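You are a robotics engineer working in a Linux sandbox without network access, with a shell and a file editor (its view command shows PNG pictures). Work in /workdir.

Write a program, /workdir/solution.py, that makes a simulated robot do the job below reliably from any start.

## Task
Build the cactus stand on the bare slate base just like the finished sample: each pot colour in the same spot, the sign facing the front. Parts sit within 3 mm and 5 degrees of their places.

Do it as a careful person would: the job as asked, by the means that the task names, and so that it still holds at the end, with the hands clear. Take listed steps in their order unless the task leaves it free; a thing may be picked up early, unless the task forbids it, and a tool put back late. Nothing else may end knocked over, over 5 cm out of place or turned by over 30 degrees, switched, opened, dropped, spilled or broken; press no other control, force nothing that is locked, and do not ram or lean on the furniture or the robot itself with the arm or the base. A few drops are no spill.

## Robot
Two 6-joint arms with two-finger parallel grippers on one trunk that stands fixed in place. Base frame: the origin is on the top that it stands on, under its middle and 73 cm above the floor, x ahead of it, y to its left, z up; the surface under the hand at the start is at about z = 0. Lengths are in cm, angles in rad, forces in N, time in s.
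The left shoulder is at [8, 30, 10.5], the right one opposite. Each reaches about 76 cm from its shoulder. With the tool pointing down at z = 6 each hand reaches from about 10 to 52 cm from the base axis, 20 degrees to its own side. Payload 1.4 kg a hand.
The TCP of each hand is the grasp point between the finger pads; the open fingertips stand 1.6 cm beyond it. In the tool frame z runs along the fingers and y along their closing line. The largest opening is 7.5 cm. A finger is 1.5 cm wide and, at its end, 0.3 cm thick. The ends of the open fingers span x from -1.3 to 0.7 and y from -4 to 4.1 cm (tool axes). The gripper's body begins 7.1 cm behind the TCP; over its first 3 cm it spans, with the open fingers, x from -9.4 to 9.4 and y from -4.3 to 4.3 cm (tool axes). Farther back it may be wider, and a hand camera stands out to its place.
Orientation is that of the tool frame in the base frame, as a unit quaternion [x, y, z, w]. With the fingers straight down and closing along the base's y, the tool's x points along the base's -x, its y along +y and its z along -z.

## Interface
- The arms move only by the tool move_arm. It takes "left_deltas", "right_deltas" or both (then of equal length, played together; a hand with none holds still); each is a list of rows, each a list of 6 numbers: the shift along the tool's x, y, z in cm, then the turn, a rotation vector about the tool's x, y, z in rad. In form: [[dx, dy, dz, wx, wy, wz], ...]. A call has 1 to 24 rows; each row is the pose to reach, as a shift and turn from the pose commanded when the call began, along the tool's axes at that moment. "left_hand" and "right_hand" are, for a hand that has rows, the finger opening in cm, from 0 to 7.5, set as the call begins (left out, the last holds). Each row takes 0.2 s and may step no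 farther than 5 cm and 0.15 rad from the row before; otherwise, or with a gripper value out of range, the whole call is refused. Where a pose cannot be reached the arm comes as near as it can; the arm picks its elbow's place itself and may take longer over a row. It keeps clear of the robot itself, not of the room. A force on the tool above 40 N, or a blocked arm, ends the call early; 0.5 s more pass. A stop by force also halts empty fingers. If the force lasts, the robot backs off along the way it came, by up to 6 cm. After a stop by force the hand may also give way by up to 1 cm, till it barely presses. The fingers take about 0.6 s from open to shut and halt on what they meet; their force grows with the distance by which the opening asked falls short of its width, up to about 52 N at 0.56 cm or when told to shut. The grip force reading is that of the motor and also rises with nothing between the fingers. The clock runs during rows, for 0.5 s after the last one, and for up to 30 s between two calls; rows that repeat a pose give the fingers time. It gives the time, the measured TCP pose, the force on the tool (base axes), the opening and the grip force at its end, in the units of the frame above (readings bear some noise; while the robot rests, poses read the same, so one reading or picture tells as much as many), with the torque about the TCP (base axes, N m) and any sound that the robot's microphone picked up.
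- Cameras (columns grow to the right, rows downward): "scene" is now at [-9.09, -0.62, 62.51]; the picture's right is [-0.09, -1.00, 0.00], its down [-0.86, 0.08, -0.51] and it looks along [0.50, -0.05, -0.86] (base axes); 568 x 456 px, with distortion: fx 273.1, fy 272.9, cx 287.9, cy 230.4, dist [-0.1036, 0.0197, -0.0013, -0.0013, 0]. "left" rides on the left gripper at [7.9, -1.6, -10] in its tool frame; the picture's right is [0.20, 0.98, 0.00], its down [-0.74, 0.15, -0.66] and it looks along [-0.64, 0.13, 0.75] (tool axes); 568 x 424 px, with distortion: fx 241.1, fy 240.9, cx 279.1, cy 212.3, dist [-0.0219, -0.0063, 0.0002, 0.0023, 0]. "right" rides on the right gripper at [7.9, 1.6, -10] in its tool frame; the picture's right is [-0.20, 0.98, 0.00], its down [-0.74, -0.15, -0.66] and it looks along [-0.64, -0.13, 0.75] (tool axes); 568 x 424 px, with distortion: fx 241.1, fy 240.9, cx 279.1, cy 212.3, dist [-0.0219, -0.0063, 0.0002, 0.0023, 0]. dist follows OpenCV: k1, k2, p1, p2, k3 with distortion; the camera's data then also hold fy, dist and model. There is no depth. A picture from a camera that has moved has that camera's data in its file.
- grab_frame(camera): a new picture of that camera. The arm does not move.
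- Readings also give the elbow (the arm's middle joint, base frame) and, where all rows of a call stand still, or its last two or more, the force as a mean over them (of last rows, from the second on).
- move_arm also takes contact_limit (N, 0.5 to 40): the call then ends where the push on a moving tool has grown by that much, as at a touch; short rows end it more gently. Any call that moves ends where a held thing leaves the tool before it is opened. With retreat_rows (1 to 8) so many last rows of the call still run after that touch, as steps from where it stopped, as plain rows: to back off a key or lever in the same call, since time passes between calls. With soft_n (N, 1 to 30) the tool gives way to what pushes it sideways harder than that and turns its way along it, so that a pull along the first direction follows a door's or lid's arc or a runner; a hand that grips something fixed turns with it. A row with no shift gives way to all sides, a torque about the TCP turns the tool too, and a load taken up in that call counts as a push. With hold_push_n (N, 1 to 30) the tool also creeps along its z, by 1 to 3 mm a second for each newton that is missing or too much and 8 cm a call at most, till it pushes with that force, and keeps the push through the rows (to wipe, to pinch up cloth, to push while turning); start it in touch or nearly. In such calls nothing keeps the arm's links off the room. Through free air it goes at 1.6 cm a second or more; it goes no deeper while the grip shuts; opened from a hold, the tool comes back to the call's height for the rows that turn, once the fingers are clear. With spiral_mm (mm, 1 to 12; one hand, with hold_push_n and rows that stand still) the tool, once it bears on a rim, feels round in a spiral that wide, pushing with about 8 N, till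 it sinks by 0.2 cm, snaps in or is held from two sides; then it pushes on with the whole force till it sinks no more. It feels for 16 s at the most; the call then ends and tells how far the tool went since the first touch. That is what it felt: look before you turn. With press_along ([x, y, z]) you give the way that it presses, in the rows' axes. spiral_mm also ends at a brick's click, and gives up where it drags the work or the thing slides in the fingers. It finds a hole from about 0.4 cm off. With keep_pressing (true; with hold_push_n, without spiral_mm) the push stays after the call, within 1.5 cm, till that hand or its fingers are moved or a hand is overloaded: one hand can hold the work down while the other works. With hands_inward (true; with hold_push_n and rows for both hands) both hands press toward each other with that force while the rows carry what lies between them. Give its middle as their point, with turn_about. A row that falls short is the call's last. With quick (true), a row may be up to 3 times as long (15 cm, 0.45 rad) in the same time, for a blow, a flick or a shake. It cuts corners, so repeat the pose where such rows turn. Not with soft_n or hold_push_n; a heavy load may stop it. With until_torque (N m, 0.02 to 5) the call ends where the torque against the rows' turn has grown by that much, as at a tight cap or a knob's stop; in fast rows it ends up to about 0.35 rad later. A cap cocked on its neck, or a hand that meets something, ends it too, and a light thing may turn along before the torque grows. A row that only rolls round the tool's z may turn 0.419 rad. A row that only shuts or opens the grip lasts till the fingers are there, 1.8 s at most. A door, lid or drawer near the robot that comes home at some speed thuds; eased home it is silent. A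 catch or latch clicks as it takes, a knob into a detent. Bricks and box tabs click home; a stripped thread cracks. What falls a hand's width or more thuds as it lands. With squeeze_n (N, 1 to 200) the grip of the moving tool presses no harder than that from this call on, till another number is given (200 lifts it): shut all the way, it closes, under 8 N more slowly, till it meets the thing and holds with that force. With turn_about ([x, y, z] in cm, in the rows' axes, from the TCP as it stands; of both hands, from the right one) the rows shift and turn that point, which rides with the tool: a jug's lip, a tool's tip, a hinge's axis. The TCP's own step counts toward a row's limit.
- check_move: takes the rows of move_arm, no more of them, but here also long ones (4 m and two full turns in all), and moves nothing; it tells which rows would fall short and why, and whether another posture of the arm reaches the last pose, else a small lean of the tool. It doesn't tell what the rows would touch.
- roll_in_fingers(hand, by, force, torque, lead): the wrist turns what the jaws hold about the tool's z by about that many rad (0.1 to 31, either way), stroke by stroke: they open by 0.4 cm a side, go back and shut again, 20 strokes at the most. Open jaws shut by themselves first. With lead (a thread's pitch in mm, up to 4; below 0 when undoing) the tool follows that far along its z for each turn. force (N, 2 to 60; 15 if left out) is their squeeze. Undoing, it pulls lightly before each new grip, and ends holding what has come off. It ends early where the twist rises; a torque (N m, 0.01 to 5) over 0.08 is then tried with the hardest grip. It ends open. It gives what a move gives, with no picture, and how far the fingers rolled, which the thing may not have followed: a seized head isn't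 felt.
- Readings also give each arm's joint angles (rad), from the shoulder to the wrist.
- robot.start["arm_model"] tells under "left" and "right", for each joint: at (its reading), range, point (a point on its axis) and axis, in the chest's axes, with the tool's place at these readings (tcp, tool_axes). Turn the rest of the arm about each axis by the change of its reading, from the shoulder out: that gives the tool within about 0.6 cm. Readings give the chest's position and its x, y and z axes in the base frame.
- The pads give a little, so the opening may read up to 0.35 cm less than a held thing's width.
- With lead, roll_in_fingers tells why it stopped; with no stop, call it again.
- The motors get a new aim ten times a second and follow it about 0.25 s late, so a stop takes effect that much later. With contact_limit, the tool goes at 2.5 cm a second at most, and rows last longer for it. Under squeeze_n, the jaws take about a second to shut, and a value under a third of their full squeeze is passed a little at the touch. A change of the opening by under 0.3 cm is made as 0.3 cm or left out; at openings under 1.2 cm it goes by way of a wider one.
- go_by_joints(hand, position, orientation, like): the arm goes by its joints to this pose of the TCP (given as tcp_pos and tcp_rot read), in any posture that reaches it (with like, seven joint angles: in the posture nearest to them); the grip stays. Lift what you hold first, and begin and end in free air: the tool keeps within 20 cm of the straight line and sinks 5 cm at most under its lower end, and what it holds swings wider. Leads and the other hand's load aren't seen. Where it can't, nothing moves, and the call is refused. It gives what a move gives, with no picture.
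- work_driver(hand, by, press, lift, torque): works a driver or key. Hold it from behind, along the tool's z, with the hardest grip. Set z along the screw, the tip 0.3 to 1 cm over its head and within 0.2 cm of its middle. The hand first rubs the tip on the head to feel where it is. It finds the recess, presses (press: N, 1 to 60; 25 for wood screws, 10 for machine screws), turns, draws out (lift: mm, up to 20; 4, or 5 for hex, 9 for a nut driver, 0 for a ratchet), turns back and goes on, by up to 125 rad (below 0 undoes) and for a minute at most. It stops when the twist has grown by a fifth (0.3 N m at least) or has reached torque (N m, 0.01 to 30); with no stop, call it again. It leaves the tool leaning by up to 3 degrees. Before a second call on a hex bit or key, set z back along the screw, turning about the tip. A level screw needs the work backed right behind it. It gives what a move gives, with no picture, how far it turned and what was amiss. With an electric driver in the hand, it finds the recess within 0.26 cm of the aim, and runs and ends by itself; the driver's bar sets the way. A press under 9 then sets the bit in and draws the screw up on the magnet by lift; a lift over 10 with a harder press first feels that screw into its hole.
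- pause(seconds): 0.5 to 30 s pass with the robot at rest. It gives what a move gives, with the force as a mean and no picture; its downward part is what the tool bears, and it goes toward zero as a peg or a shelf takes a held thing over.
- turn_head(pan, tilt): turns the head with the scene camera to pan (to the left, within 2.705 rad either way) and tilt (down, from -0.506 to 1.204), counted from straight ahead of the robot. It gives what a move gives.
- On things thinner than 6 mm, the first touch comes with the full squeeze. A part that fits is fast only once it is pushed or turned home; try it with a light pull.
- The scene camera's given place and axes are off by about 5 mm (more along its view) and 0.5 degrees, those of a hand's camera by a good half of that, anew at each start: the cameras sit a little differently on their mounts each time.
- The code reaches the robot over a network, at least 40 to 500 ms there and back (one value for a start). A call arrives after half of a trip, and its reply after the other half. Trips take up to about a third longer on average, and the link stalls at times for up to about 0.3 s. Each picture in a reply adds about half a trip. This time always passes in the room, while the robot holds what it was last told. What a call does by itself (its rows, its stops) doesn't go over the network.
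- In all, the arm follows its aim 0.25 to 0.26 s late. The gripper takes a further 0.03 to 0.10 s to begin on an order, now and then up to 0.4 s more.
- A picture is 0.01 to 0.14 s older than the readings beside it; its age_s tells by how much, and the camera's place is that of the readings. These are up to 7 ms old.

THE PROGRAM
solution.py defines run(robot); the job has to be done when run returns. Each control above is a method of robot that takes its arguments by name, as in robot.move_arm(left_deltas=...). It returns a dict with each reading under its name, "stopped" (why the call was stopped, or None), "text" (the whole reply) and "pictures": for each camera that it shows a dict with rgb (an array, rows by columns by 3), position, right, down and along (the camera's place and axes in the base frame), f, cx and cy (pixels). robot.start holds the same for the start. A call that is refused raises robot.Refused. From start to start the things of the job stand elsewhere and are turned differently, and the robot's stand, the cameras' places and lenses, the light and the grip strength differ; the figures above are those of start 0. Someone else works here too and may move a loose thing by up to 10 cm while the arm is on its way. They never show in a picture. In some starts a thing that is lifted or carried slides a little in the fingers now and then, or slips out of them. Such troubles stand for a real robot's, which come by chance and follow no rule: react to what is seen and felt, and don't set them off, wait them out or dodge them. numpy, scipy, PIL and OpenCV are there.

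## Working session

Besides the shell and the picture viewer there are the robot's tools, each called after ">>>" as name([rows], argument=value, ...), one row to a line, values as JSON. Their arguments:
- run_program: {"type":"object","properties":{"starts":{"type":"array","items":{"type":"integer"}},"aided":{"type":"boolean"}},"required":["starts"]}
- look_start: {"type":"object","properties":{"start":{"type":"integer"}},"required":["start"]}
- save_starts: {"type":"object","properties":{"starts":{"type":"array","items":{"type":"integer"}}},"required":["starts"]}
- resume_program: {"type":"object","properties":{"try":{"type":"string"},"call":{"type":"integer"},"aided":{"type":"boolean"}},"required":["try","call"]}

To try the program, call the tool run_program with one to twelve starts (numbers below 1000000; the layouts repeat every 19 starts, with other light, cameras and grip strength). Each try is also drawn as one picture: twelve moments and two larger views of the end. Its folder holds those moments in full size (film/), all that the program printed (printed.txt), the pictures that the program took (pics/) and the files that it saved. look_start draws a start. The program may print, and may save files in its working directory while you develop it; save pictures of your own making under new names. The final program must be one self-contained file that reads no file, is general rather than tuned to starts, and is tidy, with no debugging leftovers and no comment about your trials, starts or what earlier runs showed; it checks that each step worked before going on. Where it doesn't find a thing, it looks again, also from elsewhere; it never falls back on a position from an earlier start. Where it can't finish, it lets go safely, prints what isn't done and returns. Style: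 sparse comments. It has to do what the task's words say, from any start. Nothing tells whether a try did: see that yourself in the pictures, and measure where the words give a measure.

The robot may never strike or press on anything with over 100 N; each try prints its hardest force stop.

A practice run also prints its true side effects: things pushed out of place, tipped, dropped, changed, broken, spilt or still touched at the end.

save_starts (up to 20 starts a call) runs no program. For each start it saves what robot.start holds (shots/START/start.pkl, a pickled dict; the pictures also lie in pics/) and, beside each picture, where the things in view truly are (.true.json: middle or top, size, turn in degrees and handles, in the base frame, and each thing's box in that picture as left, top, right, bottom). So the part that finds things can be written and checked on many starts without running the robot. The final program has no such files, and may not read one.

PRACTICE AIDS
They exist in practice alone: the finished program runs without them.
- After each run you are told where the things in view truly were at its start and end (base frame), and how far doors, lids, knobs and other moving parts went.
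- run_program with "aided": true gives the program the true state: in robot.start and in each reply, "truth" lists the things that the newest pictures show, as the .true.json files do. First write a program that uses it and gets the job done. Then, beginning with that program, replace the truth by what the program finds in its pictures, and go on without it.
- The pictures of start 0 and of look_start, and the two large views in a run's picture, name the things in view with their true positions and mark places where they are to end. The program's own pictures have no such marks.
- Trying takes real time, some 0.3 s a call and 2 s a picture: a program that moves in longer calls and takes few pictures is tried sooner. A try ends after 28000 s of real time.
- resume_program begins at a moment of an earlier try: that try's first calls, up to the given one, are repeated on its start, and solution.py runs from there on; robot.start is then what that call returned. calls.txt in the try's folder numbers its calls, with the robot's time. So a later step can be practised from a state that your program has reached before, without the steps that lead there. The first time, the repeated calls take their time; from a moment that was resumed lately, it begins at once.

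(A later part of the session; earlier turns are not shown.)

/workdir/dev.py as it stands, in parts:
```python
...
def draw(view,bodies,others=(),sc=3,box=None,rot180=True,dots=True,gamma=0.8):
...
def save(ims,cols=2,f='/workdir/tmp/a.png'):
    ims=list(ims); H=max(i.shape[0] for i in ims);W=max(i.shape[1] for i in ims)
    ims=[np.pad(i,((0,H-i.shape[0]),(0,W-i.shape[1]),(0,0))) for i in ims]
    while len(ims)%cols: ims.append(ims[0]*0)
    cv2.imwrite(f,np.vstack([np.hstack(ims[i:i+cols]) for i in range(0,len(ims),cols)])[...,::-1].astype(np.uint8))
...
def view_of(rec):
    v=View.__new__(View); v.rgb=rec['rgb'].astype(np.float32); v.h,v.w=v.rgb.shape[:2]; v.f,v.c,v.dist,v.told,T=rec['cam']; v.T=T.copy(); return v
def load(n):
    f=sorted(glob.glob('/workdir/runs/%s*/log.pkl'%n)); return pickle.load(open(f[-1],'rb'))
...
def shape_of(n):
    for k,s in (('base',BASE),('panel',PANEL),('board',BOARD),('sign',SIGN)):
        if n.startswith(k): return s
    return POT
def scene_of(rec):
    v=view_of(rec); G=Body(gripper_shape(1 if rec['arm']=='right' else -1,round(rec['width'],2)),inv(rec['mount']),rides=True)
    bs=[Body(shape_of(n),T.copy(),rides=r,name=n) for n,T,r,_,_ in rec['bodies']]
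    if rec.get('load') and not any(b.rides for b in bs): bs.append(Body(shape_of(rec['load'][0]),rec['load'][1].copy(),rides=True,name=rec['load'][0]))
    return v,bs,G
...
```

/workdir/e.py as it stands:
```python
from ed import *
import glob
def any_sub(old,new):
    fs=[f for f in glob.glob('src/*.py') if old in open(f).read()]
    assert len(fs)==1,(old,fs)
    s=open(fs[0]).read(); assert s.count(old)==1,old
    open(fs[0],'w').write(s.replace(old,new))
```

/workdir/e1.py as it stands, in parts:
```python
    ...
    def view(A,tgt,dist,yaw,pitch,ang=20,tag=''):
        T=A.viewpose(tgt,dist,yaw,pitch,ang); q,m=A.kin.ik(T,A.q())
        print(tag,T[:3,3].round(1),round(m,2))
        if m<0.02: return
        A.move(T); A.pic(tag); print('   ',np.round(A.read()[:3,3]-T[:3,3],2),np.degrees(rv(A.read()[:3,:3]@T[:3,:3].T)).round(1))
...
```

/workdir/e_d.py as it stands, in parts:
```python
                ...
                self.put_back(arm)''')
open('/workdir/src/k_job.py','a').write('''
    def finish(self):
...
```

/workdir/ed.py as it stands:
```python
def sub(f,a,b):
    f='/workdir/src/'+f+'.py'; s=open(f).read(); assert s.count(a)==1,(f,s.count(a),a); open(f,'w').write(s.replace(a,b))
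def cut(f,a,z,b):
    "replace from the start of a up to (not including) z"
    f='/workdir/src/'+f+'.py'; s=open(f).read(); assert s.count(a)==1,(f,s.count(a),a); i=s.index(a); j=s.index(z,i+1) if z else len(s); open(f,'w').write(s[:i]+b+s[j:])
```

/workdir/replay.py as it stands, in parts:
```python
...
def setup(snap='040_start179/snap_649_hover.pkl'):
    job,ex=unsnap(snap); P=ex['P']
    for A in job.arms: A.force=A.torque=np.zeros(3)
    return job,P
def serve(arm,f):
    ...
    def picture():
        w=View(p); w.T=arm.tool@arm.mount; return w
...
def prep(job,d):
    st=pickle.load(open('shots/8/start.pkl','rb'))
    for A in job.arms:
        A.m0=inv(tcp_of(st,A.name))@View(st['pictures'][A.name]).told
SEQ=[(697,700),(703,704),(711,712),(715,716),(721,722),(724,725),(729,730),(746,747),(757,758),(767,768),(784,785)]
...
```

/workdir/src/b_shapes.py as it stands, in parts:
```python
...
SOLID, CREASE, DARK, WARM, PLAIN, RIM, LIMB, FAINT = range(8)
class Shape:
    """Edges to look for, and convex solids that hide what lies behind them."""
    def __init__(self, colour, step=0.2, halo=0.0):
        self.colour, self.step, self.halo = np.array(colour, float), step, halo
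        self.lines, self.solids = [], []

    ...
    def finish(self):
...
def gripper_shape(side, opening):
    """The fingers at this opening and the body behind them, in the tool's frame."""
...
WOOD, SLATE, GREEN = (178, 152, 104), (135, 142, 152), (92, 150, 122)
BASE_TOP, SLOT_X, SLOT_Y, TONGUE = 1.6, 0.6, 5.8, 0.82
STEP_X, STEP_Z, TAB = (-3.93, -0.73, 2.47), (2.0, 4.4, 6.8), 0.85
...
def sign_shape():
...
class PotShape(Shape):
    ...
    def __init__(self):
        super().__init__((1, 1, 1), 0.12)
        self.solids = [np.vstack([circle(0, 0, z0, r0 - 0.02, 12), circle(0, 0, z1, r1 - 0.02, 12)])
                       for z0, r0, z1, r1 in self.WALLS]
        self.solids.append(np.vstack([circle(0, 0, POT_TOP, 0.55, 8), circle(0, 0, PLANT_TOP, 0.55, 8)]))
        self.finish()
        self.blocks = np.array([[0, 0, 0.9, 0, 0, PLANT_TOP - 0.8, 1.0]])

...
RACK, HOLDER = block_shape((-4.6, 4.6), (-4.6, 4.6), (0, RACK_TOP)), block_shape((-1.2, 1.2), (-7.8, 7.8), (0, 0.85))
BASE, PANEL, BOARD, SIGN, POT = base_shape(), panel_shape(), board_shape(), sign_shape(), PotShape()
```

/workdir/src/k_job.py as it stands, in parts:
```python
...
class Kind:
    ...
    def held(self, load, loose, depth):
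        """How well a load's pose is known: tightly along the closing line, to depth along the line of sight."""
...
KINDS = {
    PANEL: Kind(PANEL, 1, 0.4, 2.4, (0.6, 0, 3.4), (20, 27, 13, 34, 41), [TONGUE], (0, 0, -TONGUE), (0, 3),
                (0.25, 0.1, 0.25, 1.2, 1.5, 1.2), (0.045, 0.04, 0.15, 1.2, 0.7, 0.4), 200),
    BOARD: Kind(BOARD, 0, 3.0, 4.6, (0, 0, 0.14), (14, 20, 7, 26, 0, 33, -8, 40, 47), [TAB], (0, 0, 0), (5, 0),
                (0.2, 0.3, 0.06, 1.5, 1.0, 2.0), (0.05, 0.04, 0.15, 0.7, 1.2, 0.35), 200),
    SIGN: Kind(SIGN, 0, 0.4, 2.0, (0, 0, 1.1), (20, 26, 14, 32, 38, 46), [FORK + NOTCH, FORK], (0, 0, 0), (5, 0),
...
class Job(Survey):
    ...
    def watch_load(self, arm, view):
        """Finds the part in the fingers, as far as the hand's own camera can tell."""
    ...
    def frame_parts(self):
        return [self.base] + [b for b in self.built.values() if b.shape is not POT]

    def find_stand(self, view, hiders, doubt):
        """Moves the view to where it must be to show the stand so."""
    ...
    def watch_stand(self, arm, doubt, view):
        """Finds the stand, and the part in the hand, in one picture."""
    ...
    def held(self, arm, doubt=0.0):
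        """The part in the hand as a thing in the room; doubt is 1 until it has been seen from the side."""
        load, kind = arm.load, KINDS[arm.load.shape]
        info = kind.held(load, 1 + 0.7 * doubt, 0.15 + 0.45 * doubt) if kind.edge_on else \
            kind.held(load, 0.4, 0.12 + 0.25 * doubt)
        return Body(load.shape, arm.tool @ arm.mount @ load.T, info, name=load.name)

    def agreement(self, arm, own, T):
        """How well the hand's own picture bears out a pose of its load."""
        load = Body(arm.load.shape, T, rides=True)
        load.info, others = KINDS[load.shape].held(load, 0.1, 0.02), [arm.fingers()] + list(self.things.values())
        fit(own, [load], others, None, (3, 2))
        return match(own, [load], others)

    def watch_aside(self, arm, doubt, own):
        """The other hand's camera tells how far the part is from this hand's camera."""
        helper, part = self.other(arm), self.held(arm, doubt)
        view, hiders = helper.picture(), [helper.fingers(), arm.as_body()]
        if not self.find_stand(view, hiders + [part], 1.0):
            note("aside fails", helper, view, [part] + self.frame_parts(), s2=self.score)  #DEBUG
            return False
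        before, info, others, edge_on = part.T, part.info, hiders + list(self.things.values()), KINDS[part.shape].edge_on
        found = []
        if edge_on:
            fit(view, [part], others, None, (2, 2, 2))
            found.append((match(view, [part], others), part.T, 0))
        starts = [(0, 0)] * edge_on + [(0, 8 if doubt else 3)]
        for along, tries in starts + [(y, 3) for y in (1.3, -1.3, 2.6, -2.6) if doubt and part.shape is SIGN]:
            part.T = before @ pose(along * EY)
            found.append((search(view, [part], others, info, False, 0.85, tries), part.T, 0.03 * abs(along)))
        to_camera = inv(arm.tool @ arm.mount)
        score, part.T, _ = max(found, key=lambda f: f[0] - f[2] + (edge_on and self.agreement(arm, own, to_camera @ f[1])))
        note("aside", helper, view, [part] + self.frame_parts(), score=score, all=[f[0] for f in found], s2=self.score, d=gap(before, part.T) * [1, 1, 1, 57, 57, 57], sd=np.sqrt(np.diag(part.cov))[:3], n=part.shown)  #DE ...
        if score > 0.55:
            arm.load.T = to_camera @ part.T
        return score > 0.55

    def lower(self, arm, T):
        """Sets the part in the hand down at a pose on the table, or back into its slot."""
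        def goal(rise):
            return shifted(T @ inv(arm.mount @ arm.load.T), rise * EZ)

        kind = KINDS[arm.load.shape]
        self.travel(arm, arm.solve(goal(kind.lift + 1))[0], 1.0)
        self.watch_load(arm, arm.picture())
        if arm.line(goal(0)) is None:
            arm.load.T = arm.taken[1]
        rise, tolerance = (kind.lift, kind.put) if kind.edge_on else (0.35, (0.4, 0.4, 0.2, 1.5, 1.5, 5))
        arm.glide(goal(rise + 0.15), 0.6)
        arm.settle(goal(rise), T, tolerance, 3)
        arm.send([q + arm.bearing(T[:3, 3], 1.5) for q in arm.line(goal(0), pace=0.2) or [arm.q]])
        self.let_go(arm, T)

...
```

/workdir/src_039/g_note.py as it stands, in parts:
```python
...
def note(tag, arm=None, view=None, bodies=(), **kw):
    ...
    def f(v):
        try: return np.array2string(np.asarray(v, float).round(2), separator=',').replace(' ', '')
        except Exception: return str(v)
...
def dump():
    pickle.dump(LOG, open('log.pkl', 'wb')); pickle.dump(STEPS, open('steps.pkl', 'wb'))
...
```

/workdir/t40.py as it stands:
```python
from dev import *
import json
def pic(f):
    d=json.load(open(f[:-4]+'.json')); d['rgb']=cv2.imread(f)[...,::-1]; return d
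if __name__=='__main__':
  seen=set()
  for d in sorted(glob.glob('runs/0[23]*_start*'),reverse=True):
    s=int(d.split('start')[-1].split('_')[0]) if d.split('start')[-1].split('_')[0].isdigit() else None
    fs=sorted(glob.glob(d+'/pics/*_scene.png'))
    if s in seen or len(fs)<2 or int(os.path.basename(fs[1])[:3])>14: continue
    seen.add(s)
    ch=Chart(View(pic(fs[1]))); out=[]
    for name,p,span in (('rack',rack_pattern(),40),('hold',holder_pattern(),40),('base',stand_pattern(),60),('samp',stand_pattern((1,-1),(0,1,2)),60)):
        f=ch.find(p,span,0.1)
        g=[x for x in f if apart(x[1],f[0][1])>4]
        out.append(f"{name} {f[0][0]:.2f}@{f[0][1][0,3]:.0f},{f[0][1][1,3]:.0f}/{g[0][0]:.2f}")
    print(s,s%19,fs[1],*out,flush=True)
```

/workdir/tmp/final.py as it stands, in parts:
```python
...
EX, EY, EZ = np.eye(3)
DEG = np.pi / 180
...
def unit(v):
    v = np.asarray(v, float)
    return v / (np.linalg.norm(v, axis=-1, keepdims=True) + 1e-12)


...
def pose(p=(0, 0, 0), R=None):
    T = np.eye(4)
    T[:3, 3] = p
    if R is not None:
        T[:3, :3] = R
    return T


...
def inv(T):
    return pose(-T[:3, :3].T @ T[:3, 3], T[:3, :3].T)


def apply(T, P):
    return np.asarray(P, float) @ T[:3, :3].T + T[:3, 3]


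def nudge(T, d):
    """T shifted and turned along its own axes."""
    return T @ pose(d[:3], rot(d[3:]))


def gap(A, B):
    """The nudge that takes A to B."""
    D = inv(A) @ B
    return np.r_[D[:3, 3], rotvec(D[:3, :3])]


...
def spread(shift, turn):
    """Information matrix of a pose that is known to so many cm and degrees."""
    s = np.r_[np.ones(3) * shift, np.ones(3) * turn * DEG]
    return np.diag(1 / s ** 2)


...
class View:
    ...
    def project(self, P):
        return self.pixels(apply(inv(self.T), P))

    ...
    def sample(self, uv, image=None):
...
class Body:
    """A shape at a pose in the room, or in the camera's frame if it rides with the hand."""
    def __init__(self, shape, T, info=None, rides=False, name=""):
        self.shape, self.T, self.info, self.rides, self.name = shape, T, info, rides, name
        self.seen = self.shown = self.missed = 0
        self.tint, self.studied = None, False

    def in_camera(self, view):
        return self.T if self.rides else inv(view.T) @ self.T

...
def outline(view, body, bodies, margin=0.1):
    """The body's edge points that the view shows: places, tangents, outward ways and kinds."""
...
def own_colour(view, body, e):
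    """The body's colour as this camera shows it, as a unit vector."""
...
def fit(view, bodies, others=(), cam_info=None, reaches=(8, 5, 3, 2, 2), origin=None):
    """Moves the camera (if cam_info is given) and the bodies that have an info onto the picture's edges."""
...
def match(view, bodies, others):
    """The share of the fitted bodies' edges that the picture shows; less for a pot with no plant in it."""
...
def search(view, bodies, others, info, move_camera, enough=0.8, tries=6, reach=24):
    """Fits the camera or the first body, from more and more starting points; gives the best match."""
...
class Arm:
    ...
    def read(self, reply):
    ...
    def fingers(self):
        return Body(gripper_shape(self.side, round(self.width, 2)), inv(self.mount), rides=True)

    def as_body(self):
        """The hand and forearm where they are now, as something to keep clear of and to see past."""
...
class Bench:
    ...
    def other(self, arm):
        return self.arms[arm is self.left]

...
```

View /workdir/tmp/a.png

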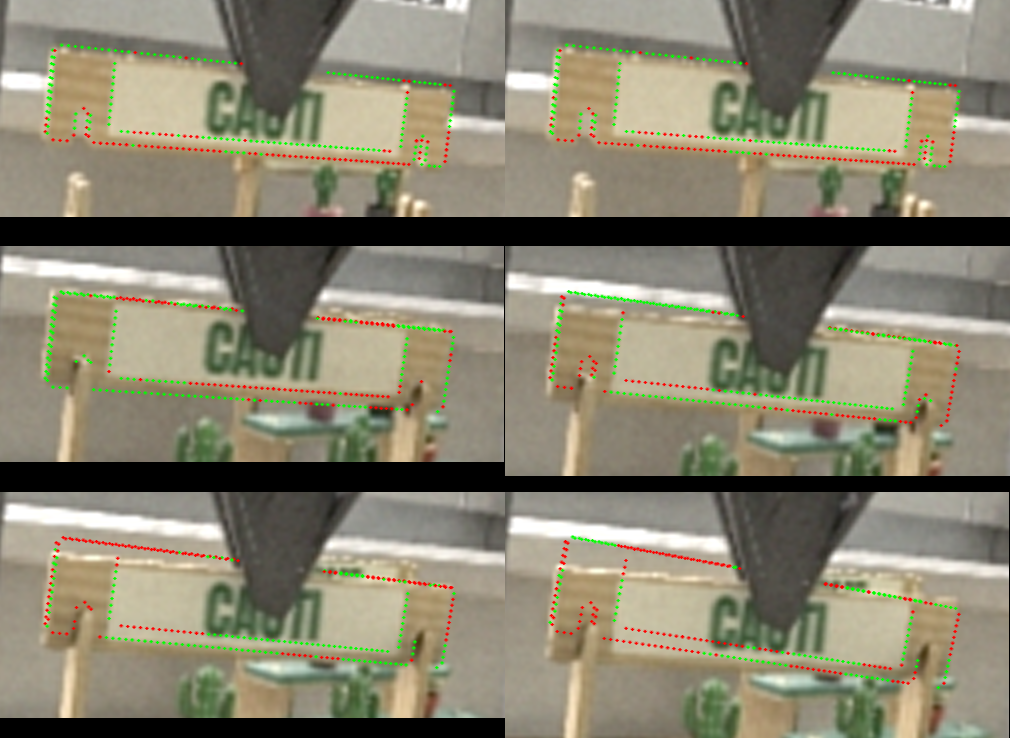

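```bash
cd /workdir && cat > t53.py <<'E'
from replay import *
job,P=setup(); d='runs/039_start179/pics/'; prep(job,d); arm=P.arm; H=job.other(arm)
arm.load.T=arm.taken[1].copy()
serve(arm,d+'694_right.png'); job.watch_load(arm,arm.picture()); cases=[]
for k,(r,l) in enumerate(SEQ):
    serve(arm,d+f'{r}_right.png'); serve(H,d+f'{l}_left.png'); ov=arm.picture()
    job.watch_stand(arm,1.0 if k==0 else 0.1,ov)
    part=job.held(arm,1.0 if k==0 else 0); view,hiders=H.picture(),[H.fingers(),arm.as_body()]
    job.find_stand(view,hiders+[part],1.0); others=hiders+list(job.things.values())
    e=outline(view,part,[part]+others); m=own_colour(view,part,e)
    c=lambda y,z: unit(view.sample(view.project(apply(part.T,[(-0.2,y,z)]))))[0]
    print(k,'m',m,'wood',c(6,1.8),c(-6,1.8),'card',c(3.5,1.5),'above',c(4,3.3))
    cases.append((view,part.T.copy(),part.info,others))
pickle.dump([(v.rgb.astype(np.uint8),(v.f,v.c,v.dist,v.told,v.T),T,info,[(b.name,b.T,b.rides,b.shape if b.shape not in (BASE,PANEL,BOARD,SIGN,POT) else None) for b in o]) for v,T,info,o in cases],open('tmp/c179.pkl','wb'))
E
python t53.py
```

```text
0 m [0.667 0.591 0.454] wood [0.721 0.582 0.377] [0.703 0.587 0.401] card [0.635 0.599 0.487] above [0.605 0.588 0.536]
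1 m [0.662 0.591 0.46 ] wood [0.712 0.584 0.389] [0.7   0.59  0.402] card [0.634 0.599 0.489] above [0.595 0.587 0.549]
2 m [0.656 0.593 0.466] wood [0.717 0.584 0.38 ] [0.701 0.591 0.398] card [0.637 0.597 0.487] above [0.595 0.589 0.547]
3 m [0.662 0.593 0.458] wood [0.714 0.581 0.39 ] [0.705 0.583 0.403] card [0.638 0.595 0.489] above [0.594 0.592 0.545]
4 m [0.663 0.595 0.455] wood [0.711 0.59  0.382] [0.708 0.592 0.385] card [0.633 0.597 0.493] above [0.594 0.583 0.554]
5 m [0.641 0.594 0.486] wood [0.703 0.589 0.399] [0.695 0.59  0.412] card [0.629 0.603 0.491] above [0.612 0.584 0.533]
6 m [0.657 0.596 0.462] wood [0.707 0.587 0.394] [0.697 0.598 0.396] card [0.622 0.601 0.502] above [0.634 0.59  0.501]
7 m [0.66  0.595 0.459] wood [0.689 0.588 0.423] [0.676 0.595 0.434] card [0.623 0.6   0.501] above [0.635 0.588 0.502]
8 m [0.657 0.596 0.462] wood [0.667 0.595 0.449] [0.707 0.585 0.397] card [0.631 0.602 0.489] above [0.645 0.589 0.487]
9 m [0.653 0.598 0.465] wood [0.662 0.591 0.461] [0.688 0.595 0.415] card [0.629 0.601 0.494] above [0.646 0.587 0.488]
10 m [0.652 0.595 0.47 ] wood [0.703 0.596 0.389] [0.707 0.59  0.39 ] card [0.627 0.602 0.494] above [0.624 0.594 0.507]
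```

```bash
cd /workdir && python - <<'E'
from e import *
any_sub('''    k = e["kind"] <= DARK
''','''    k = (e["kind"] <= DARK) & (np.abs(e["P"][:, 1]) >= body.shape.covered)
''')
any_sub('''    def __init__(self, colour, step=0.2, halo=0.0):
        self.colour, self.step, self.halo = np.array(colour, float), step, halo
''','''    def __init__(self, colour, step=0.2, halo=0.0, covered=0.0):
        self.colour, self.step, self.halo, self.covered = np.array(colour, float), step, halo, covered
''')
any_sub('''def sign_shape():
    S = Shape(WOOD)
''','''def sign_shape():
    S = Shape(WOOD, covered=5.3)
''')
E
cat > t54.py <<'E'
from dev import *
from multiprocessing import Pool
def variants():
    out={}
    for name,cov,line in (('old',0,0),('line',0,1),('wood',5.3,0),('both',5.3,1)):
        S=sign_shape(); S.covered=cov
        if not line: S.lines=[l for l in S.lines if not(l[4]==WARM and l[0][2]==l[1][2])]; S.finish()
        out[name]=S
    return out
V=variants()
def cases(d):
    L=pickle.load(open(d+'/log.pkl','rb')); out=[]
    for i,r in enumerate(L):
        if r['tag']=='load': last=r
        if r['tag']=='aside' and r['bodies'][0][0]=='sign':
            v,bs,G=scene_of(r); H=Body(gripper_shape(1 if last['arm']=='right' else -1,round(last['width'],2)),last['tool'])
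            pots=[Body(POT,nudge(bs[1].T,[STEP_X[k]+SLOT_X,y,STEP_Z[k]+BASE_TOP+0.3,0,0,0])) for k in range(3) for y in (2.4,-2.4)]
            out.append((v,bs[0].T,[G,H]+bs[1:]+pots,last['tool']))
    return out
def work(d):
    if d=='179':
        C=[]
        for rgb,cam,T,info,o in pickle.load(open('tmp/c179.pkl','rb'))[:8]:
            v=view_of(dict(rgb=rgb,cam=cam)); ob=[Body(s or shape_of(n),t,rides=r,name=n) for n,t,r,s in o]; C.append((v,T,ob,ob[1].T))
    else: C=cases(d)[:6]
    res={k:[] for k in V}
    for v,T,others,tool in C:
        info=spread([0.02,0.3,0.4],[2.5,0.2,0.2])
        for k,S in V.items():
            F=[]
            for dz,ro in ((0,0),(.45,0),(-.45,0),(.25,2.5),(.25,-2.5),(-.25,2.5),(-.25,-2.5)):
                b=Body(S,nudge(T,[0,0,dz,ro*DEG,0,0]),info); fit(v,[b],others,None,origin=T); F.append((match(v,[b],others),*gap(T,b.T)[[1,2,3]],b.T))
            best=max(F,key=lambda f:f[0]); far=[f[0] for f in F if abs(f[2]-best[2])+5.8*abs(f[3]-best[3])>0.25]
            res[k].append((best[0],best[0]-max(far,default=0),len(far),*best[1:4],*gap(C[0][3],tool)[:0],*(lambda W:(W[0,3],W[1,3],W[2,3]))(inv(tool)@best[4])))
    return d,{k:np.array(x) for k,x in res.items()}
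if __name__=='__main__':
    D=['179']+[d for d in sorted(glob.glob('runs/03[78]*')+glob.glob('runs/040*')) if d!='runs/037_start138']
    R=Pool(4).map(work,D); pickle.dump(R,open('tmp/t54.pkl','wb'))
    for k in V:
        A=np.vstack([r[k] for d,r in R]); sd=np.array([r[k][:,6:].std(0).max() for d,r in R])
        print(k,len(A),'score',np.percentile(A[:,0],[0,5,50]),'margin',np.percentile(A[:,1],[0,2,5,10,25]),'strays',A[:,2].mean().round(2),'dz',A[:,4].mean().round(3),A[:,4].std().round(3),'sd',np.percentile(sd,[50,90,100]))
        print(R[0][1][k][:,[0,1,2,4,5]].T*np.array([1,1,1,1,57])[:,None])
E
nproc; time python t54.py
```

```text
2
old 168 score [0.628 0.743 0.837] margin [0.003 0.024 0.041 0.084 0.16 ] strays 1.02 dz 0.001 0.071 sd [0.073 0.152 0.182]
[[ 0.836  0.728  0.785  0.769  0.803  0.813  0.818  0.851]
 [ 0.836  0.19   0.785  0.769  0.087  0.216  0.005  0.058]
 [ 0.     1.     0.     0.     2.     5.     5.     1.   ]
 [-0.251 -0.223 -0.232 -0.213  0.263 -0.311 -0.081 -0.054]
 [-0.794 -0.764 -0.903 -0.589 -0.849 -1.329 -1.003 -0.846]]
line 168 score [0.596 0.699 0.801] margin [0.004 0.015 0.052 0.07  0.21 ] strays 0.79 dz 0.03 0.081 sd [0.078 0.119 0.149]
[[ 0.761  0.724  0.756  0.766  0.73   0.81   0.777  0.851]
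 [ 0.761  0.724  0.756  0.766  0.061  0.22   0.012  0.851]
 [ 0.     0.     0.     0.     6.     5.     5.     0.   ]
 [-0.032 -0.121 -0.21  -0.181  0.085 -0.303 -0.059 -0.052]
 [-0.533 -0.327 -0.911 -0.729 -3.115 -1.297 -1.189 -0.873]]
wood 168 score [0.558 0.62  0.777] margin [0.006 0.56  0.607 0.655 0.716] strays 0.07 dz -0.035 0.07 sd [0.06  0.093 0.151]
[[ 0.814  0.705  0.757  0.695  0.672  0.78   0.754  0.878]
 [ 0.814  0.705  0.757  0.695  0.672  0.78   0.754  0.151]
 [ 0.     0.     0.     0.     0.     0.     0.     2.   ]
 [-0.254 -0.228 -0.239 -0.229 -0.255 -0.313 -0.162 -0.154]
 [-0.825 -0.768 -0.895 -0.511 -0.201 -1.356 -2.072  0.219]]
both 168 score [0.504 0.56  0.718] margin [0.051 0.381 0.543 0.605 0.669] strays 0.09 dz -0.022 0.069 sd [0.067 0.092 0.148]
[[ 0.734  0.648  0.711  0.723  0.722  0.735  0.698  0.829]
 [ 0.734  0.648  0.711  0.723  0.08   0.735  0.698  0.128]
 [ 0.     0.     0.     0.     6.     0.     0.     2.   ]
 [-0.247 -0.221 -0.226 -0.202 -0.004 -0.305 -0.138 -0.151]
 [-0.877 -0.813 -0.927 -0.638 -3.203 -1.389 -1.592  0.142]]
real	1m58.852s
user	3m44.752s
sys	0m5.496s
```

```bash
cd /workdir && python - <<'E'
from e import *
any_sub('''    S.line((-0.2, -5, 0.4), (-0.2, 5, 0.4), -EX, -EZ, WARM, 0.3)
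''','')
E
cat > t55.py <<'E'
from dev import *
from multiprocessing import Pool
OLD=sign_shape(); OLD.covered=0; NEW=sign_shape()
def work(d):
    L=pickle.load(open(d+'/log.pkl','rb')); out=[]; frame_=[]
    for i,r in enumerate(L):
        if r['tag']=='stand': frame_=r['bodies']
        if 'rgb' in r and r['bodies'] and r['bodies'][0][0]=='sign' and r['tag'] in('part sign','load','placed sign'):
            v,bs,G=scene_of(r); T=bs[0].T; others=[G]
            if r['tag']=='part sign': others.append(Body(HOLDER,nudge(T,[0,0,-0.3,0,0,0])))
            else: others+=[Body(shape_of(n),t) for n,t,*_ in frame_]
            row=[]
            for S in (OLD,NEW):
                b=Body(S,T.copy(),rides=bs[0].rides)
                b.info=KINDS[SIGN].held(b,0.1,0.012) if b.rides else spread([.2,.2,.12],[.5,.5,1]) if r['tag']=='part sign' else spread(0.15,(2,.2,1))
                fit(v,[b],others,None); row.append((match(v,[b],others),b.T,int((np.abs(b.edges['P'][:,1])>=5.3).sum()),b.shown))
            out.append((d,i,r['tag'],r['kw']['score'],row[0][0],row[1][0],gap(row[0][1],row[1][1])*[1,1,1,57,57,57],row[1][2],row[1][3]))
    return out
if __name__=='__main__':
    D=[d for d in sorted(glob.glob('runs/03[78]*')+glob.glob('runs/040*')) if d!='runs/037_start138']
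    R=sum(Pool(2).map(work,D),[])
    for tag in ('part sign','load','placed sign'):
        A=[r for r in R if r[2]==tag]; s=np.array([r[3:6] for r in A]); g=np.array([r[6] for r in A])
        print(tag,len(A),'logged/old/new',np.percentile(s,[0,5,25,50],axis=0).T,'\n  diff',np.percentile(np.abs(g),[50,95,100],axis=0))
        for r in sorted(A,key=lambda r:r[5])[:6]: print('    ',r[0],r[1],np.array(r[3:6]),r[6].round(2),r[7],r[8])
E
python t55.py
```

```text
part sign 101 logged/old/new [[0.504 0.639 0.871 0.912]
 [0.504 0.649 0.886 0.923]
 [0.461 0.652 0.874 0.923]] 
  diff [[0.001 0.002 0.002 0.006 0.005 0.005]
 [0.016 0.017 0.031 0.078 0.078 0.096]
 [0.2   0.066 0.126 0.132 0.254 0.336]]
     runs/038_start163 426 [0.58  0.547 0.461] [-0.   -0.01 -0.    0.01 -0.02  0.01] 72 165
     runs/038_start163 425 [0.504 0.504 0.504] [-0.    0.    0.    0.   -0.    0.01] 44 135
     runs/037_start139 402 [0.711 0.689 0.529] [ 0.   -0.02 -0.02  0.05  0.   -0.01] 73 157
     runs/037_start135 382 [0.574 0.601 0.609] [-0.   -0.   -0.   -0.    0.01 -0.  ] 58 138
     runs/038_start145 27 [0.592 0.602 0.613] [ 0.01  0.01 -0.03 -0.08  0.03 -0.1 ] 73 191
     runs/038_start163 428 [0.709 0.662 0.652] [-0.01 -0.    0.01  0.01  0.    0.04] 59 132
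load 250 logged/old/new [[0.4   0.587 0.705 0.772]
 [0.333 0.614 0.726 0.791]
 [0.316 0.588 0.699 0.785]] 
  diff [[0.001 0.    0.    0.003 0.01  0.009]
 [0.008 0.001 0.001 0.021 0.081 0.063]
 [0.032 0.005 0.004 0.062 0.198 0.219]]
     runs/038_start163 431 [0.4   0.333 0.316] [ 0.   -0.    0.   -0.    0.    0.01] 55 114
     runs/038_start163 432 [0.475 0.474 0.474] [ 0.   -0.   -0.   -0.   -0.01  0.  ] 55 116
     runs/037_start147 459 [0.529 0.519 0.519] [ 0.   -0.    0.   -0.    0.01  0.01] 55 104
     runs/037_start150 516 [0.661 0.684 0.534] [-0.   -0.    0.   -0.01  0.    0.03] 55 118
     runs/040_start180 449 [0.564 0.564 0.539] [-0.   -0.    0.   -0.    0.01  0.02] 52 102
     runs/038_start157 445 [0.571 0.571 0.541] [-0.    0.    0.   -0.    0.02  0.  ] 50 98
placed sign 61 logged/old/new [[0.482 0.671 0.795 0.85 ]
 [0.    0.    0.61  0.828]
 [0.    0.    0.567 0.8  ]] 
  diff [[0.005 0.007 0.004 0.049 0.003 0.033]
 [0.059 0.053 0.053 0.826 0.037 0.424]
 [0.147 0.136 0.085 1.977 0.072 0.954]]
     runs/037_start147 444 [0.87 0.   0.  ] [-0. -0. -0.  0. -0.  0.] 0 0
     runs/037_start147 446 [0.903 0.    0.   ] [0. 0. 0. 0. 0. 0.] 0 0
     runs/037_start147 507 [0.864 0.    0.   ] [0. 0. 0. 0. 0. 0.] 0 0
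     runs/038_start134 450 [0.917 0.    0.   ] [ 0.06 -0.03 -0.05 -1.98 -0.01  0.11] 0 0
     runs/038_start137 436 [0.812 0.    0.   ] [0. 0. 0. 0. 0. 0.] 0 0
     runs/038_start149 443 [0.847 0.    0.   ] [ 0. -0.  0.  0.  0. -0.] 0 0
```

```bash
cd /workdir && sed -i "s/for n,t,\*_ in frame_\]/for n,t,*_ in frame_ if n!='sign']/" t55.py && python t55.py | tail -12; python - <<'E'
from dev import *
ims=[]
for d,i in (('037_start139',402),('038_start163',426),('037_start150',516),('038_start163',431)):
    L=load(d); v,bs,G=scene_of(L[i]); o=[G]+([Body(HOLDER,nudge(bs[0].T,[0,0,-0.3,0,0,0]))] if L[i]['tag']!='load' else [])
    e=outline(v,bs[0],[bs[0]]+o); k=(e['kind']<=DARK)&(np.abs(e['P'][:,1])>5.3); c=v.sample(e['uv'][k]-2.5*e['n'][k])
    print(d,own_colour(v,bs[0],e),unit(np.array(WOOD,float)),len(c),(c.sum(1)>90).sum()); ims.append(draw(v,bs[:1],o,sc=3,box='auto'))
save(ims,4)
E
```

```text
placed sign 61 logged/old/new [[0.482 0.671 0.795 0.85 ]
 [0.49  0.659 0.801 0.844]
 [0.392 0.454 0.621 0.809]] 
  diff [[0.014 0.023 0.034 0.153 0.015 0.091]
 [0.141 0.144 0.128 2.08  0.078 0.786]
 [0.276 0.275 0.181 2.854 0.129 2.219]]
     runs/037_start136 436 [0.834 0.838 0.392] [ 0.02 -0.01 -0.12  2.13 -0.   -0.32] 69 204
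     runs/040_start182 468 [0.622 0.567 0.423] [ 0.01  0.01 -0.18  0.79  0.    0.13] 65 234
     runs/037_start144 470 [0.911 0.788 0.429] [ 0.08 -0.07 -0.08 -2.85  0.02  0.29] 61 189
     runs/038_start138 425 [0.776 0.842 0.454] [-0.07  0.03 -0.04  1.95  0.07  0.09] 68 194
     runs/037_start150 556 [0.844 0.851 0.475] [ 0.05 -0.04 -0.08 -1.95  0.08  0.24] 50 181
     runs/037_start133 476 [0.862 0.833 0.478] [-0.09  0.01 -0.04  1.63  0.05 -0.3 ] 73 209
037_start139 [0.691 0.591 0.417] [0.695 0.593 0.406] 73 73
038_start163 [0.74  0.566 0.364] [0.695 0.593 0.406] 73 73
037_start150 [0.678 0.603 0.42 ] [0.695 0.593 0.406] 55 55
038_start163 [0.666 0.609 0.431] [0.695 0.593 0.406] 55 55
```

View /workdir/tmp/a.png

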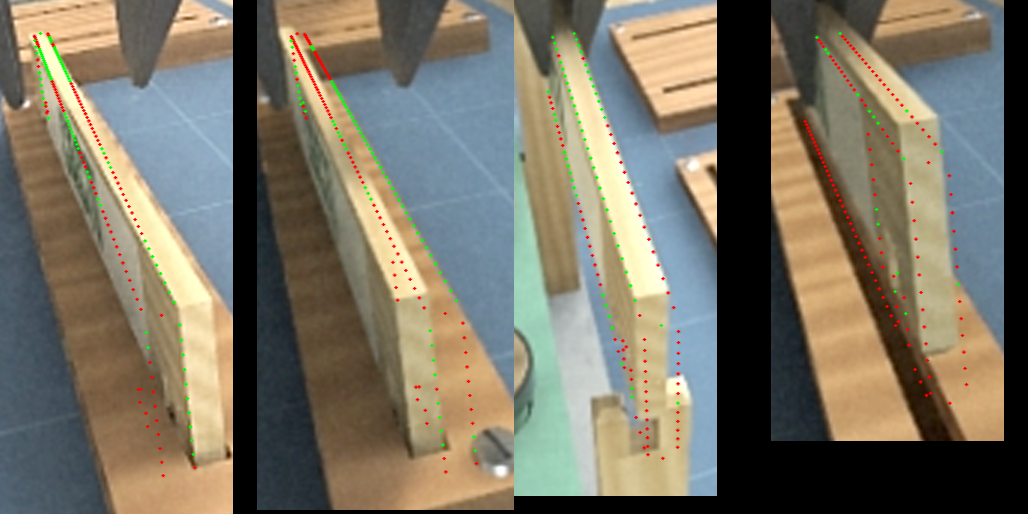

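```bash
cd /workdir && python - <<'E'
from dev import *
ims=[]
OLD=sign_shape(); OLD.covered=0
for d,i in (('037_start136',436),('037_start144',470),('038_start138',425),('037_start150',556)):
    L=load(d); v,bs,G=scene_of(L[i]); fr=[r for r in L[:i] if r['tag']=='stand'][-1]['bodies']; o=[G]+[Body(shape_of(n),t) for n,t,*_ in fr if n!='sign']
    for S in (OLD,SIGN):
        b=Body(S,bs[0].T); e=outline(v,b,[b]+o)
        print(d,own_colour(v,b,e),inv(b.in_camera(v))[:3,3]); ims.append(draw(v,[b],o,sc=4,box='auto'))
save(ims,2)
E
```

```text
037_start136 [0.694 0.584 0.42 ] [-12.132   9.957  12.247]
037_start136 [0.748 0.569 0.343] [-12.132   9.957  12.247]
037_start144 [0.67  0.598 0.44 ] [-16.429  -4.763  12.336]
037_start144 [0.699 0.594 0.398] [-16.429  -4.763  12.336]
038_start138 [0.648 0.608 0.458] [-12.973   9.841  12.019]
038_start138 [0.68  0.601 0.42 ] [-12.973   9.841  12.019]
037_start150 [0.655 0.611 0.445] [-17.195  -4.069  12.359]
037_start150 [0.7   0.6   0.386] [-17.195  -4.069  12.359]
```

View /workdir/tmp/a.png

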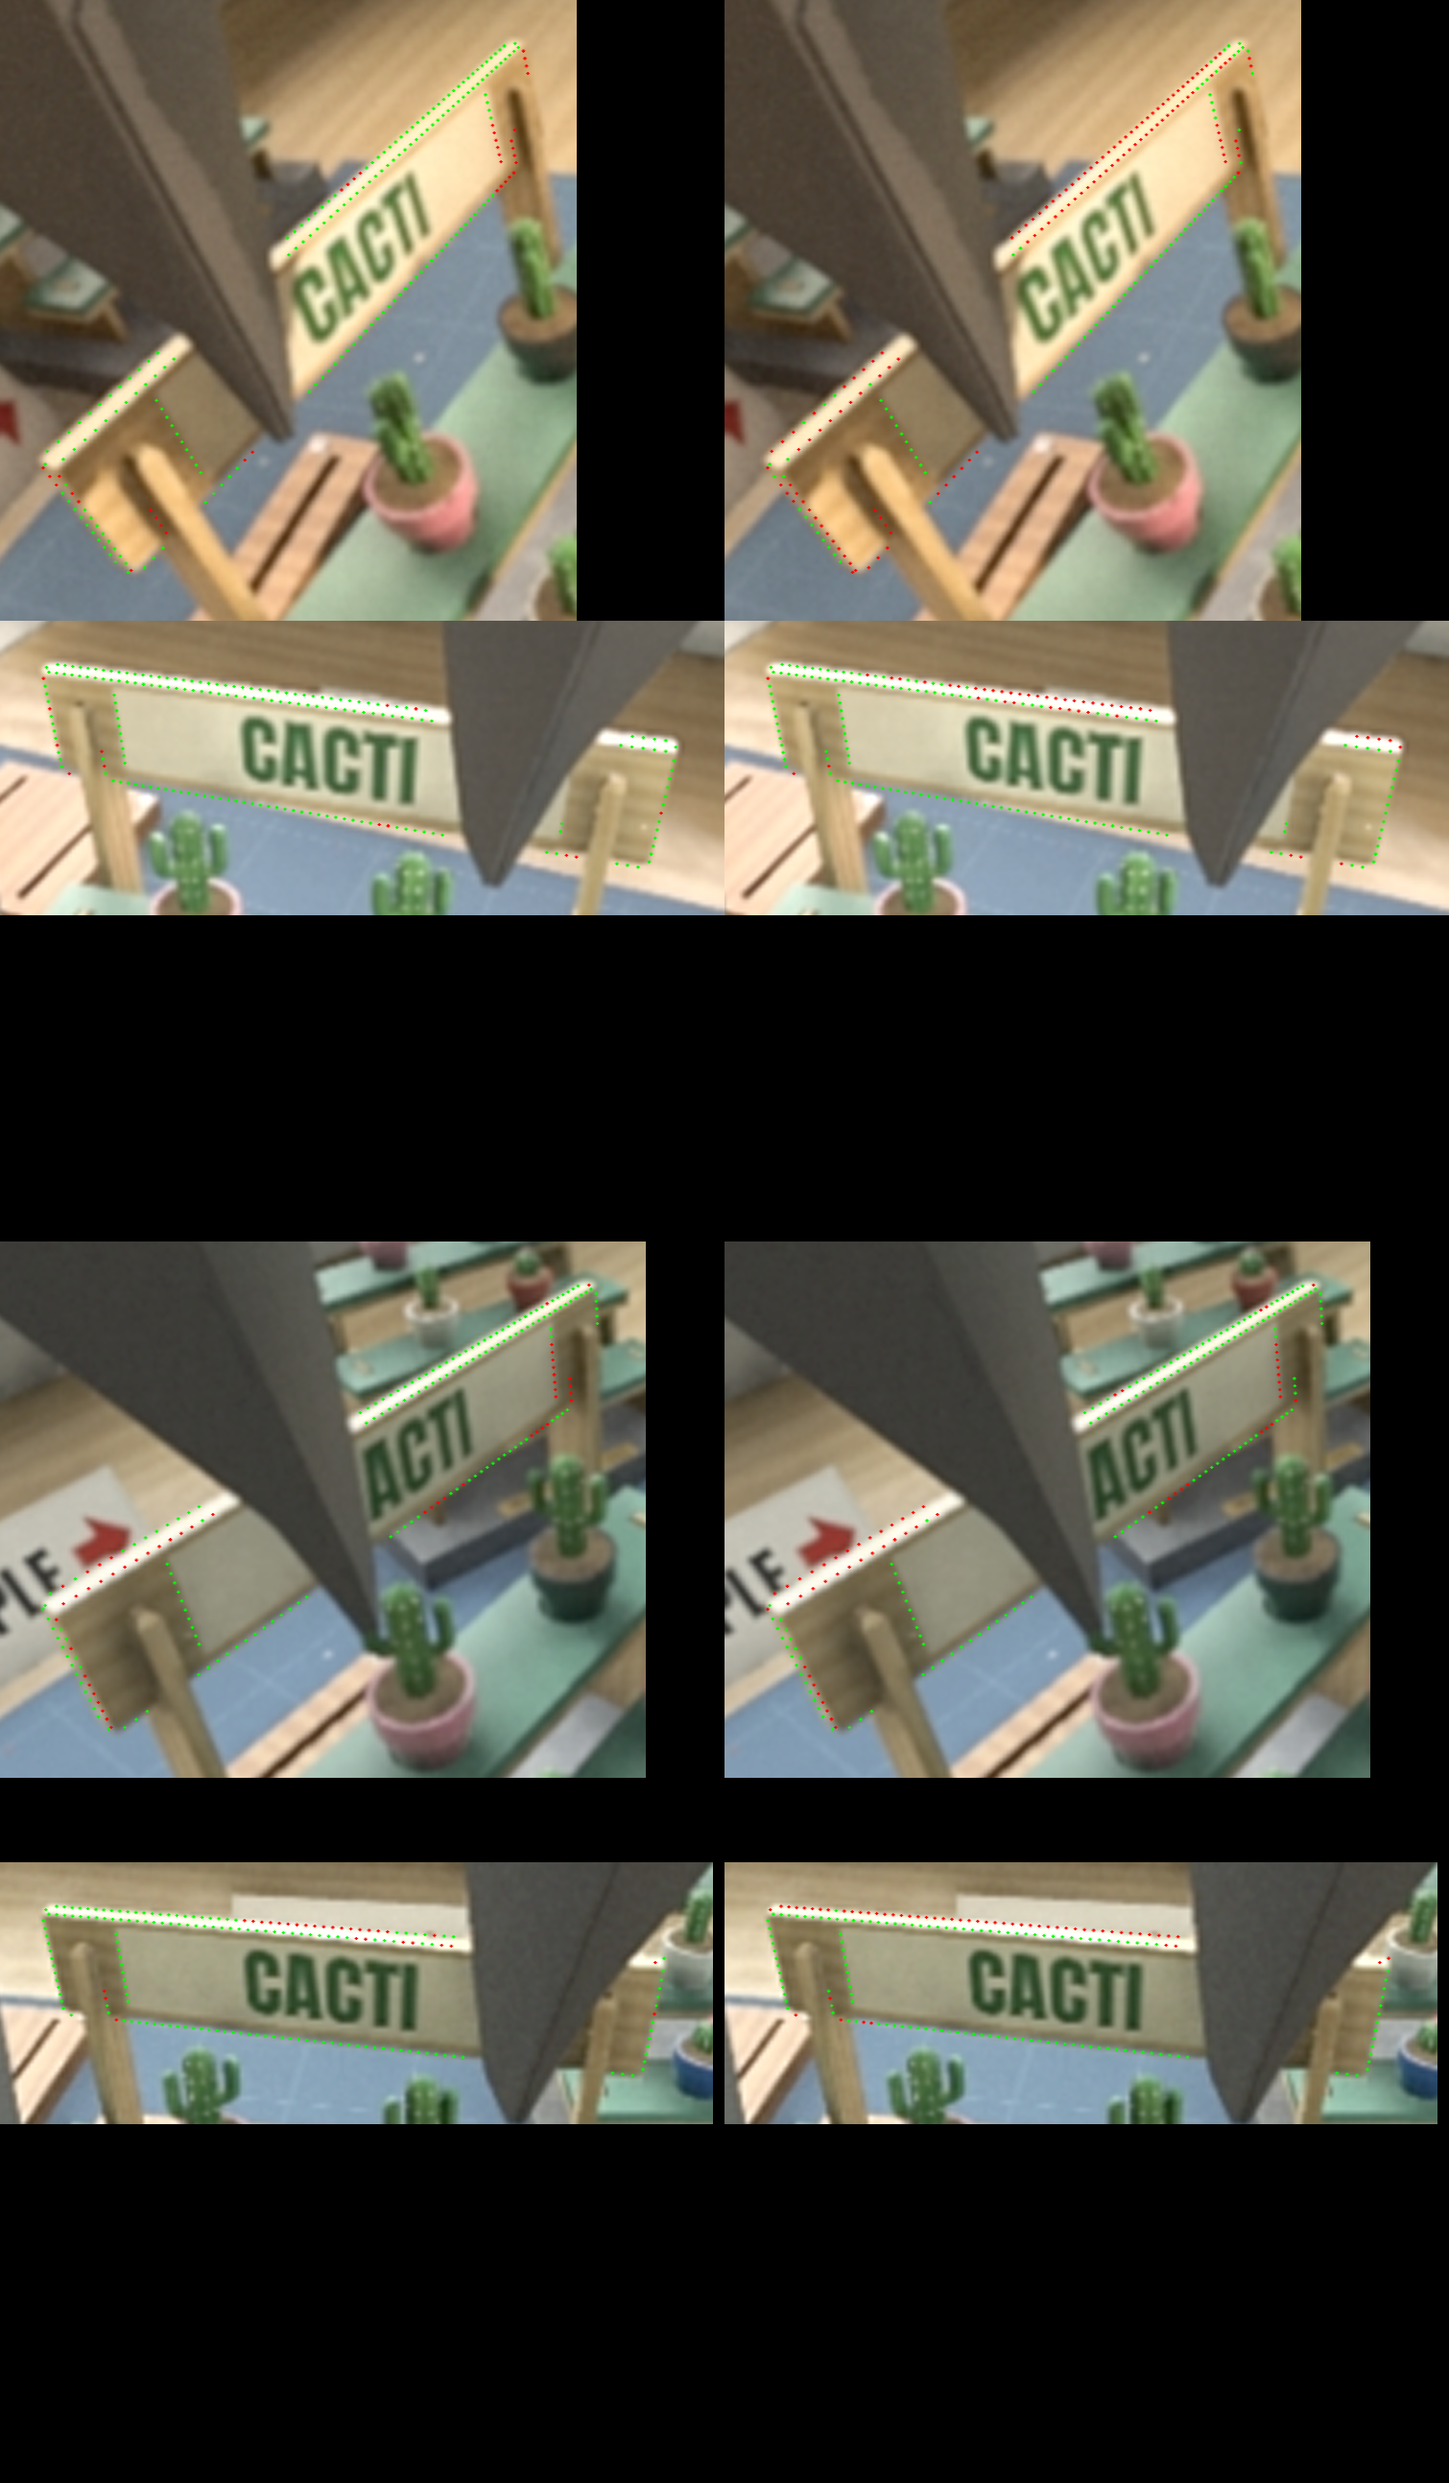

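```bash
cd /workdir && python - <<'E'
from e import *
any_sub(">= body.shape.covered)",">= body.covered)")
any_sub('''    def __init__(self, colour, step=0.2, halo=0.0, covered=0.0):
        self.colour, self.step, self.halo, self.covered = np.array(colour, float), step, halo, covered
''','''    def __init__(self, colour, step=0.2, halo=0.0):
        self.colour, self.step, self.halo = np.array(colour, float), step, halo
''')
any_sub("S = Shape(WOOD, covered=5.3)","S = Shape(WOOD)")
any_sub("        self.seen = self.shown = self.missed = 0\n","        self.seen = self.shown = self.missed = self.covered = 0\n")
s=open('src/k_job.py').read()
a=s.index('        before, info, others, edge_on = part.T'); b=s.index('    def lower(self, arm, T):')
s=s[:a]+'''        before, info, others = part.T, part.info, hiders + list(self.things.values())
        to_camera, edge_on, sign = inv(arm.tool @ arm.mount), KINDS[part.shape].edge_on, part.shape is SIGN
        part.covered = 5.3 * sign  # its card has the colour of a wall
        starts, found = [(0, 0)] * edge_on + [(0, 8 if doubt else 3)], []
        for along, tries in starts + [(y, 3) for y in (1.3, -1.3, 2.6, -2.6) if doubt and sign]:
            part.T = before @ pose(along * EY)
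            score = search(view, [part], others, info, False, 0.85 - 0.1 * sign, tries) + 0.05 * sign
            backing = self.agreement(arm, own, to_camera @ part.T) if edge_on else 0
            found.append((score + 0.6 * backing - 0.03 * abs(along), score, part.T))
        _, score, part.T = max(found, key=lambda f: f[0])
        note("aside", helper, view, [part] + self.frame_parts(), score=score, all=[f[0] for f in found], s2=self.score, d=gap(before, part.T) * [1, 1, 1, 57, 57, 57], sd=np.sqrt(np.diag(part.cov))[:3], n=part.shown)  #DEBUG
        if score > 0.55:
            arm.load.T = to_camera @ part.T
        return score > 0.55

'''+s[b:]
open('src/k_job.py','w').write(s)
E
python replay.py | grep -E "^error"; grep aside log.txt
```

```text
Traceback (most recent call last):
  File "/workdir/replay.py", line 25, in <module>
    serve(arm,d+'694_right.png'); job.watch_load(arm,arm.picture())
                                  ~~~~~~~~~~~~~~^^^^^^^^^^^^^^^^^^^
  File "/workdir/src/k_job.py", line 217, in watch_load
    score = search(view, [load], others, info, False, 0.72, tries, 40)
  File "/workdir/src/c_vision.py", line 299, in search
    fit(view, bodies, others, info if move_camera else None, origin=start)
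    ~~~^^^^^^^^^^^^^^^^^^^^^^^^^^^^^^^^^^^^^^^^^^^^^^^^^^^^^^^^^^^^^^^^^^^
  File "/workdir/src/c_vision.py", line 198, in fit
    d, strength = edge_offsets(*edge_strength(view, b, e, reach), 0.6 * reach + 0.3)
                                ~~~~~~~~~~~~~^^^^^^^^^^^^^^^^^^^
  File "/workdir/src/c_vision.py", line 139, in edge_strength
    m = own_colour(view, body, e)
  File "/workdir/src/c_vision.py", line 121, in own_colour
    k = (e["kind"] <= DARK) & (np.abs(e["P"][:, 1]) >= body.covered)
                                                       ^^^^^^^^^^^^
AttributeError: 'Body' object has no attribute 'covered'
```

```bash
cd /workdir && python - <<'E'
from e import *
any_sub("        self.seen = self.shown = self.missed = self.covered = 0\n","        self.seen = self.shown = self.missed = 0\n")
any_sub('''    """A shape at a pose in the room, or in the camera's frame if it rides with the hand."""
''','''    """A shape at a pose in the room, or in the camera's frame if it rides with the hand."""
    covered = 0  # how far from its middle it has another colour than its own
''')
any_sub("        part.covered = 5.3 * sign  # its card has the colour of a wall\n","        part.covered = 5.3 * sign\n")
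E
python replay.py | grep -E "^error"; grep aside log.txt
```

```text
error [ 0.103  0.055  3.22  -0.748  0.033 -0.309] tool z 18.38 base [31.675 -5.676 -0.02 ]
error [-0.147  0.141  2.319  0.231  0.001  0.58 ] tool z 17.46 base [31.77  -5.769 -0.005]
error [ 0.034 -0.131  2.363 -0.323 -0.639 -0.538] tool z 17.5 base [31.731 -5.805 -0.031]
error [-0.039  0.034  2.396  0.468 -0.392 -0.086] tool z 17.52 base [31.687 -5.733 -0.031]
error [-0.002 -0.053  1.397  0.666 -0.429 -0.193] tool z 16.58 base [31.629 -5.694 -0.002]
error [-0.013 -0.063  0.983 -0.576  0.014 -0.081] tool z 16.19 base [31.605 -5.745 -0.052]
error [ 0.012 -0.087  0.533 -1.435  0.76   0.036] tool z 15.67 base [31.663 -5.755 -0.008]
error [ 0.021 -0.08   0.178 -0.167 -0.461 -0.314] tool z 15.3 base [31.614 -5.693  0.002]
error [ 0.032 -0.079  0.125  0.969 -0.286 -0.15 ] tool z 15.11 base [31.711 -5.808 -0.073]
error [ 0.018 -0.092  0.154  0.986  0.357 -0.091] tool z 15.09 base [31.594 -5.644 -0.073]
error [ 0.028 -0.129  0.582 -1.071 -0.369 -0.148] tool z 15.72 base [31.602 -5.616  0.012]
3 aside l score=0.87 all=[1.38,1.38,1.35,1.3,0.93,0.99] s2=0.87 d=[0.,0.12,-0.25,-0.83,-0.,0.04] sd=[0.02,0.06,0.02] n=140.
6 aside l score=0.78 all=[1.29,1.29] s2=0.87 d=[0.,-0.02,0.02,0.08,-0.,0.06] sd=[0.02,0.03,0.02] n=251.
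9 aside l score=0.81 all=[1.34,1.34] s2=0.87 d=[0.,-0.06,-0.01,-0.09,-0.,0.05] sd=[0.02,0.02,0.02] n=246.
12 aside l score=0.76 all=[1.28,1.29] s2=0.87 d=[0.,0.02,0.,0.4,-0.,0.04] sd=[0.02,0.02,0.02] n=250.
15 aside l score=0.74 all=[1.27,1.27] s2=0.87 d=[0.,-0.02,-0.02,0.26,-0.,0.03] sd=[0.02,0.03,0.02] n=231.
18 aside l score=0.87 all=[1.41,1.41] s2=0.87 d=[0.,-0.01,-0.07,-0.93,-0.,0.02] sd=[0.02,0.03,0.02] n=224.
21 aside l score=0.77 all=[1.28,1.28] s2=0.87 d=[0.,-0.03,0.12,-0.32,-0.,0.02] sd=[0.02,0.03,0.02] n=199.
24 aside l score=0.93 all=[1.48,1.48] s2=0.86 d=[0.,0.01,0.05,1.47,0.,0.04] sd=[0.02,0.03,0.02] n=205.
27 aside l score=0.86 all=[1.4,1.4] s2=0.8 d=[0.,0.09,0.03,0.13,0.,0.04] sd=[0.02,0.03,0.02] n=204.
30 aside l score=0.82 all=[1.34,1.34] s2=0.8 d=[0.,0.04,0.01,-0.28,0.,0.03] sd=[0.02,0.03,0.03] n=201.
33 aside l score=0.83 all=[1.38,1.38] s2=0.87 d=[0.,-0.11,-0.07,-1.62,-0.,0.02] sd=[0.02,0.03,0.02] n=212.
```

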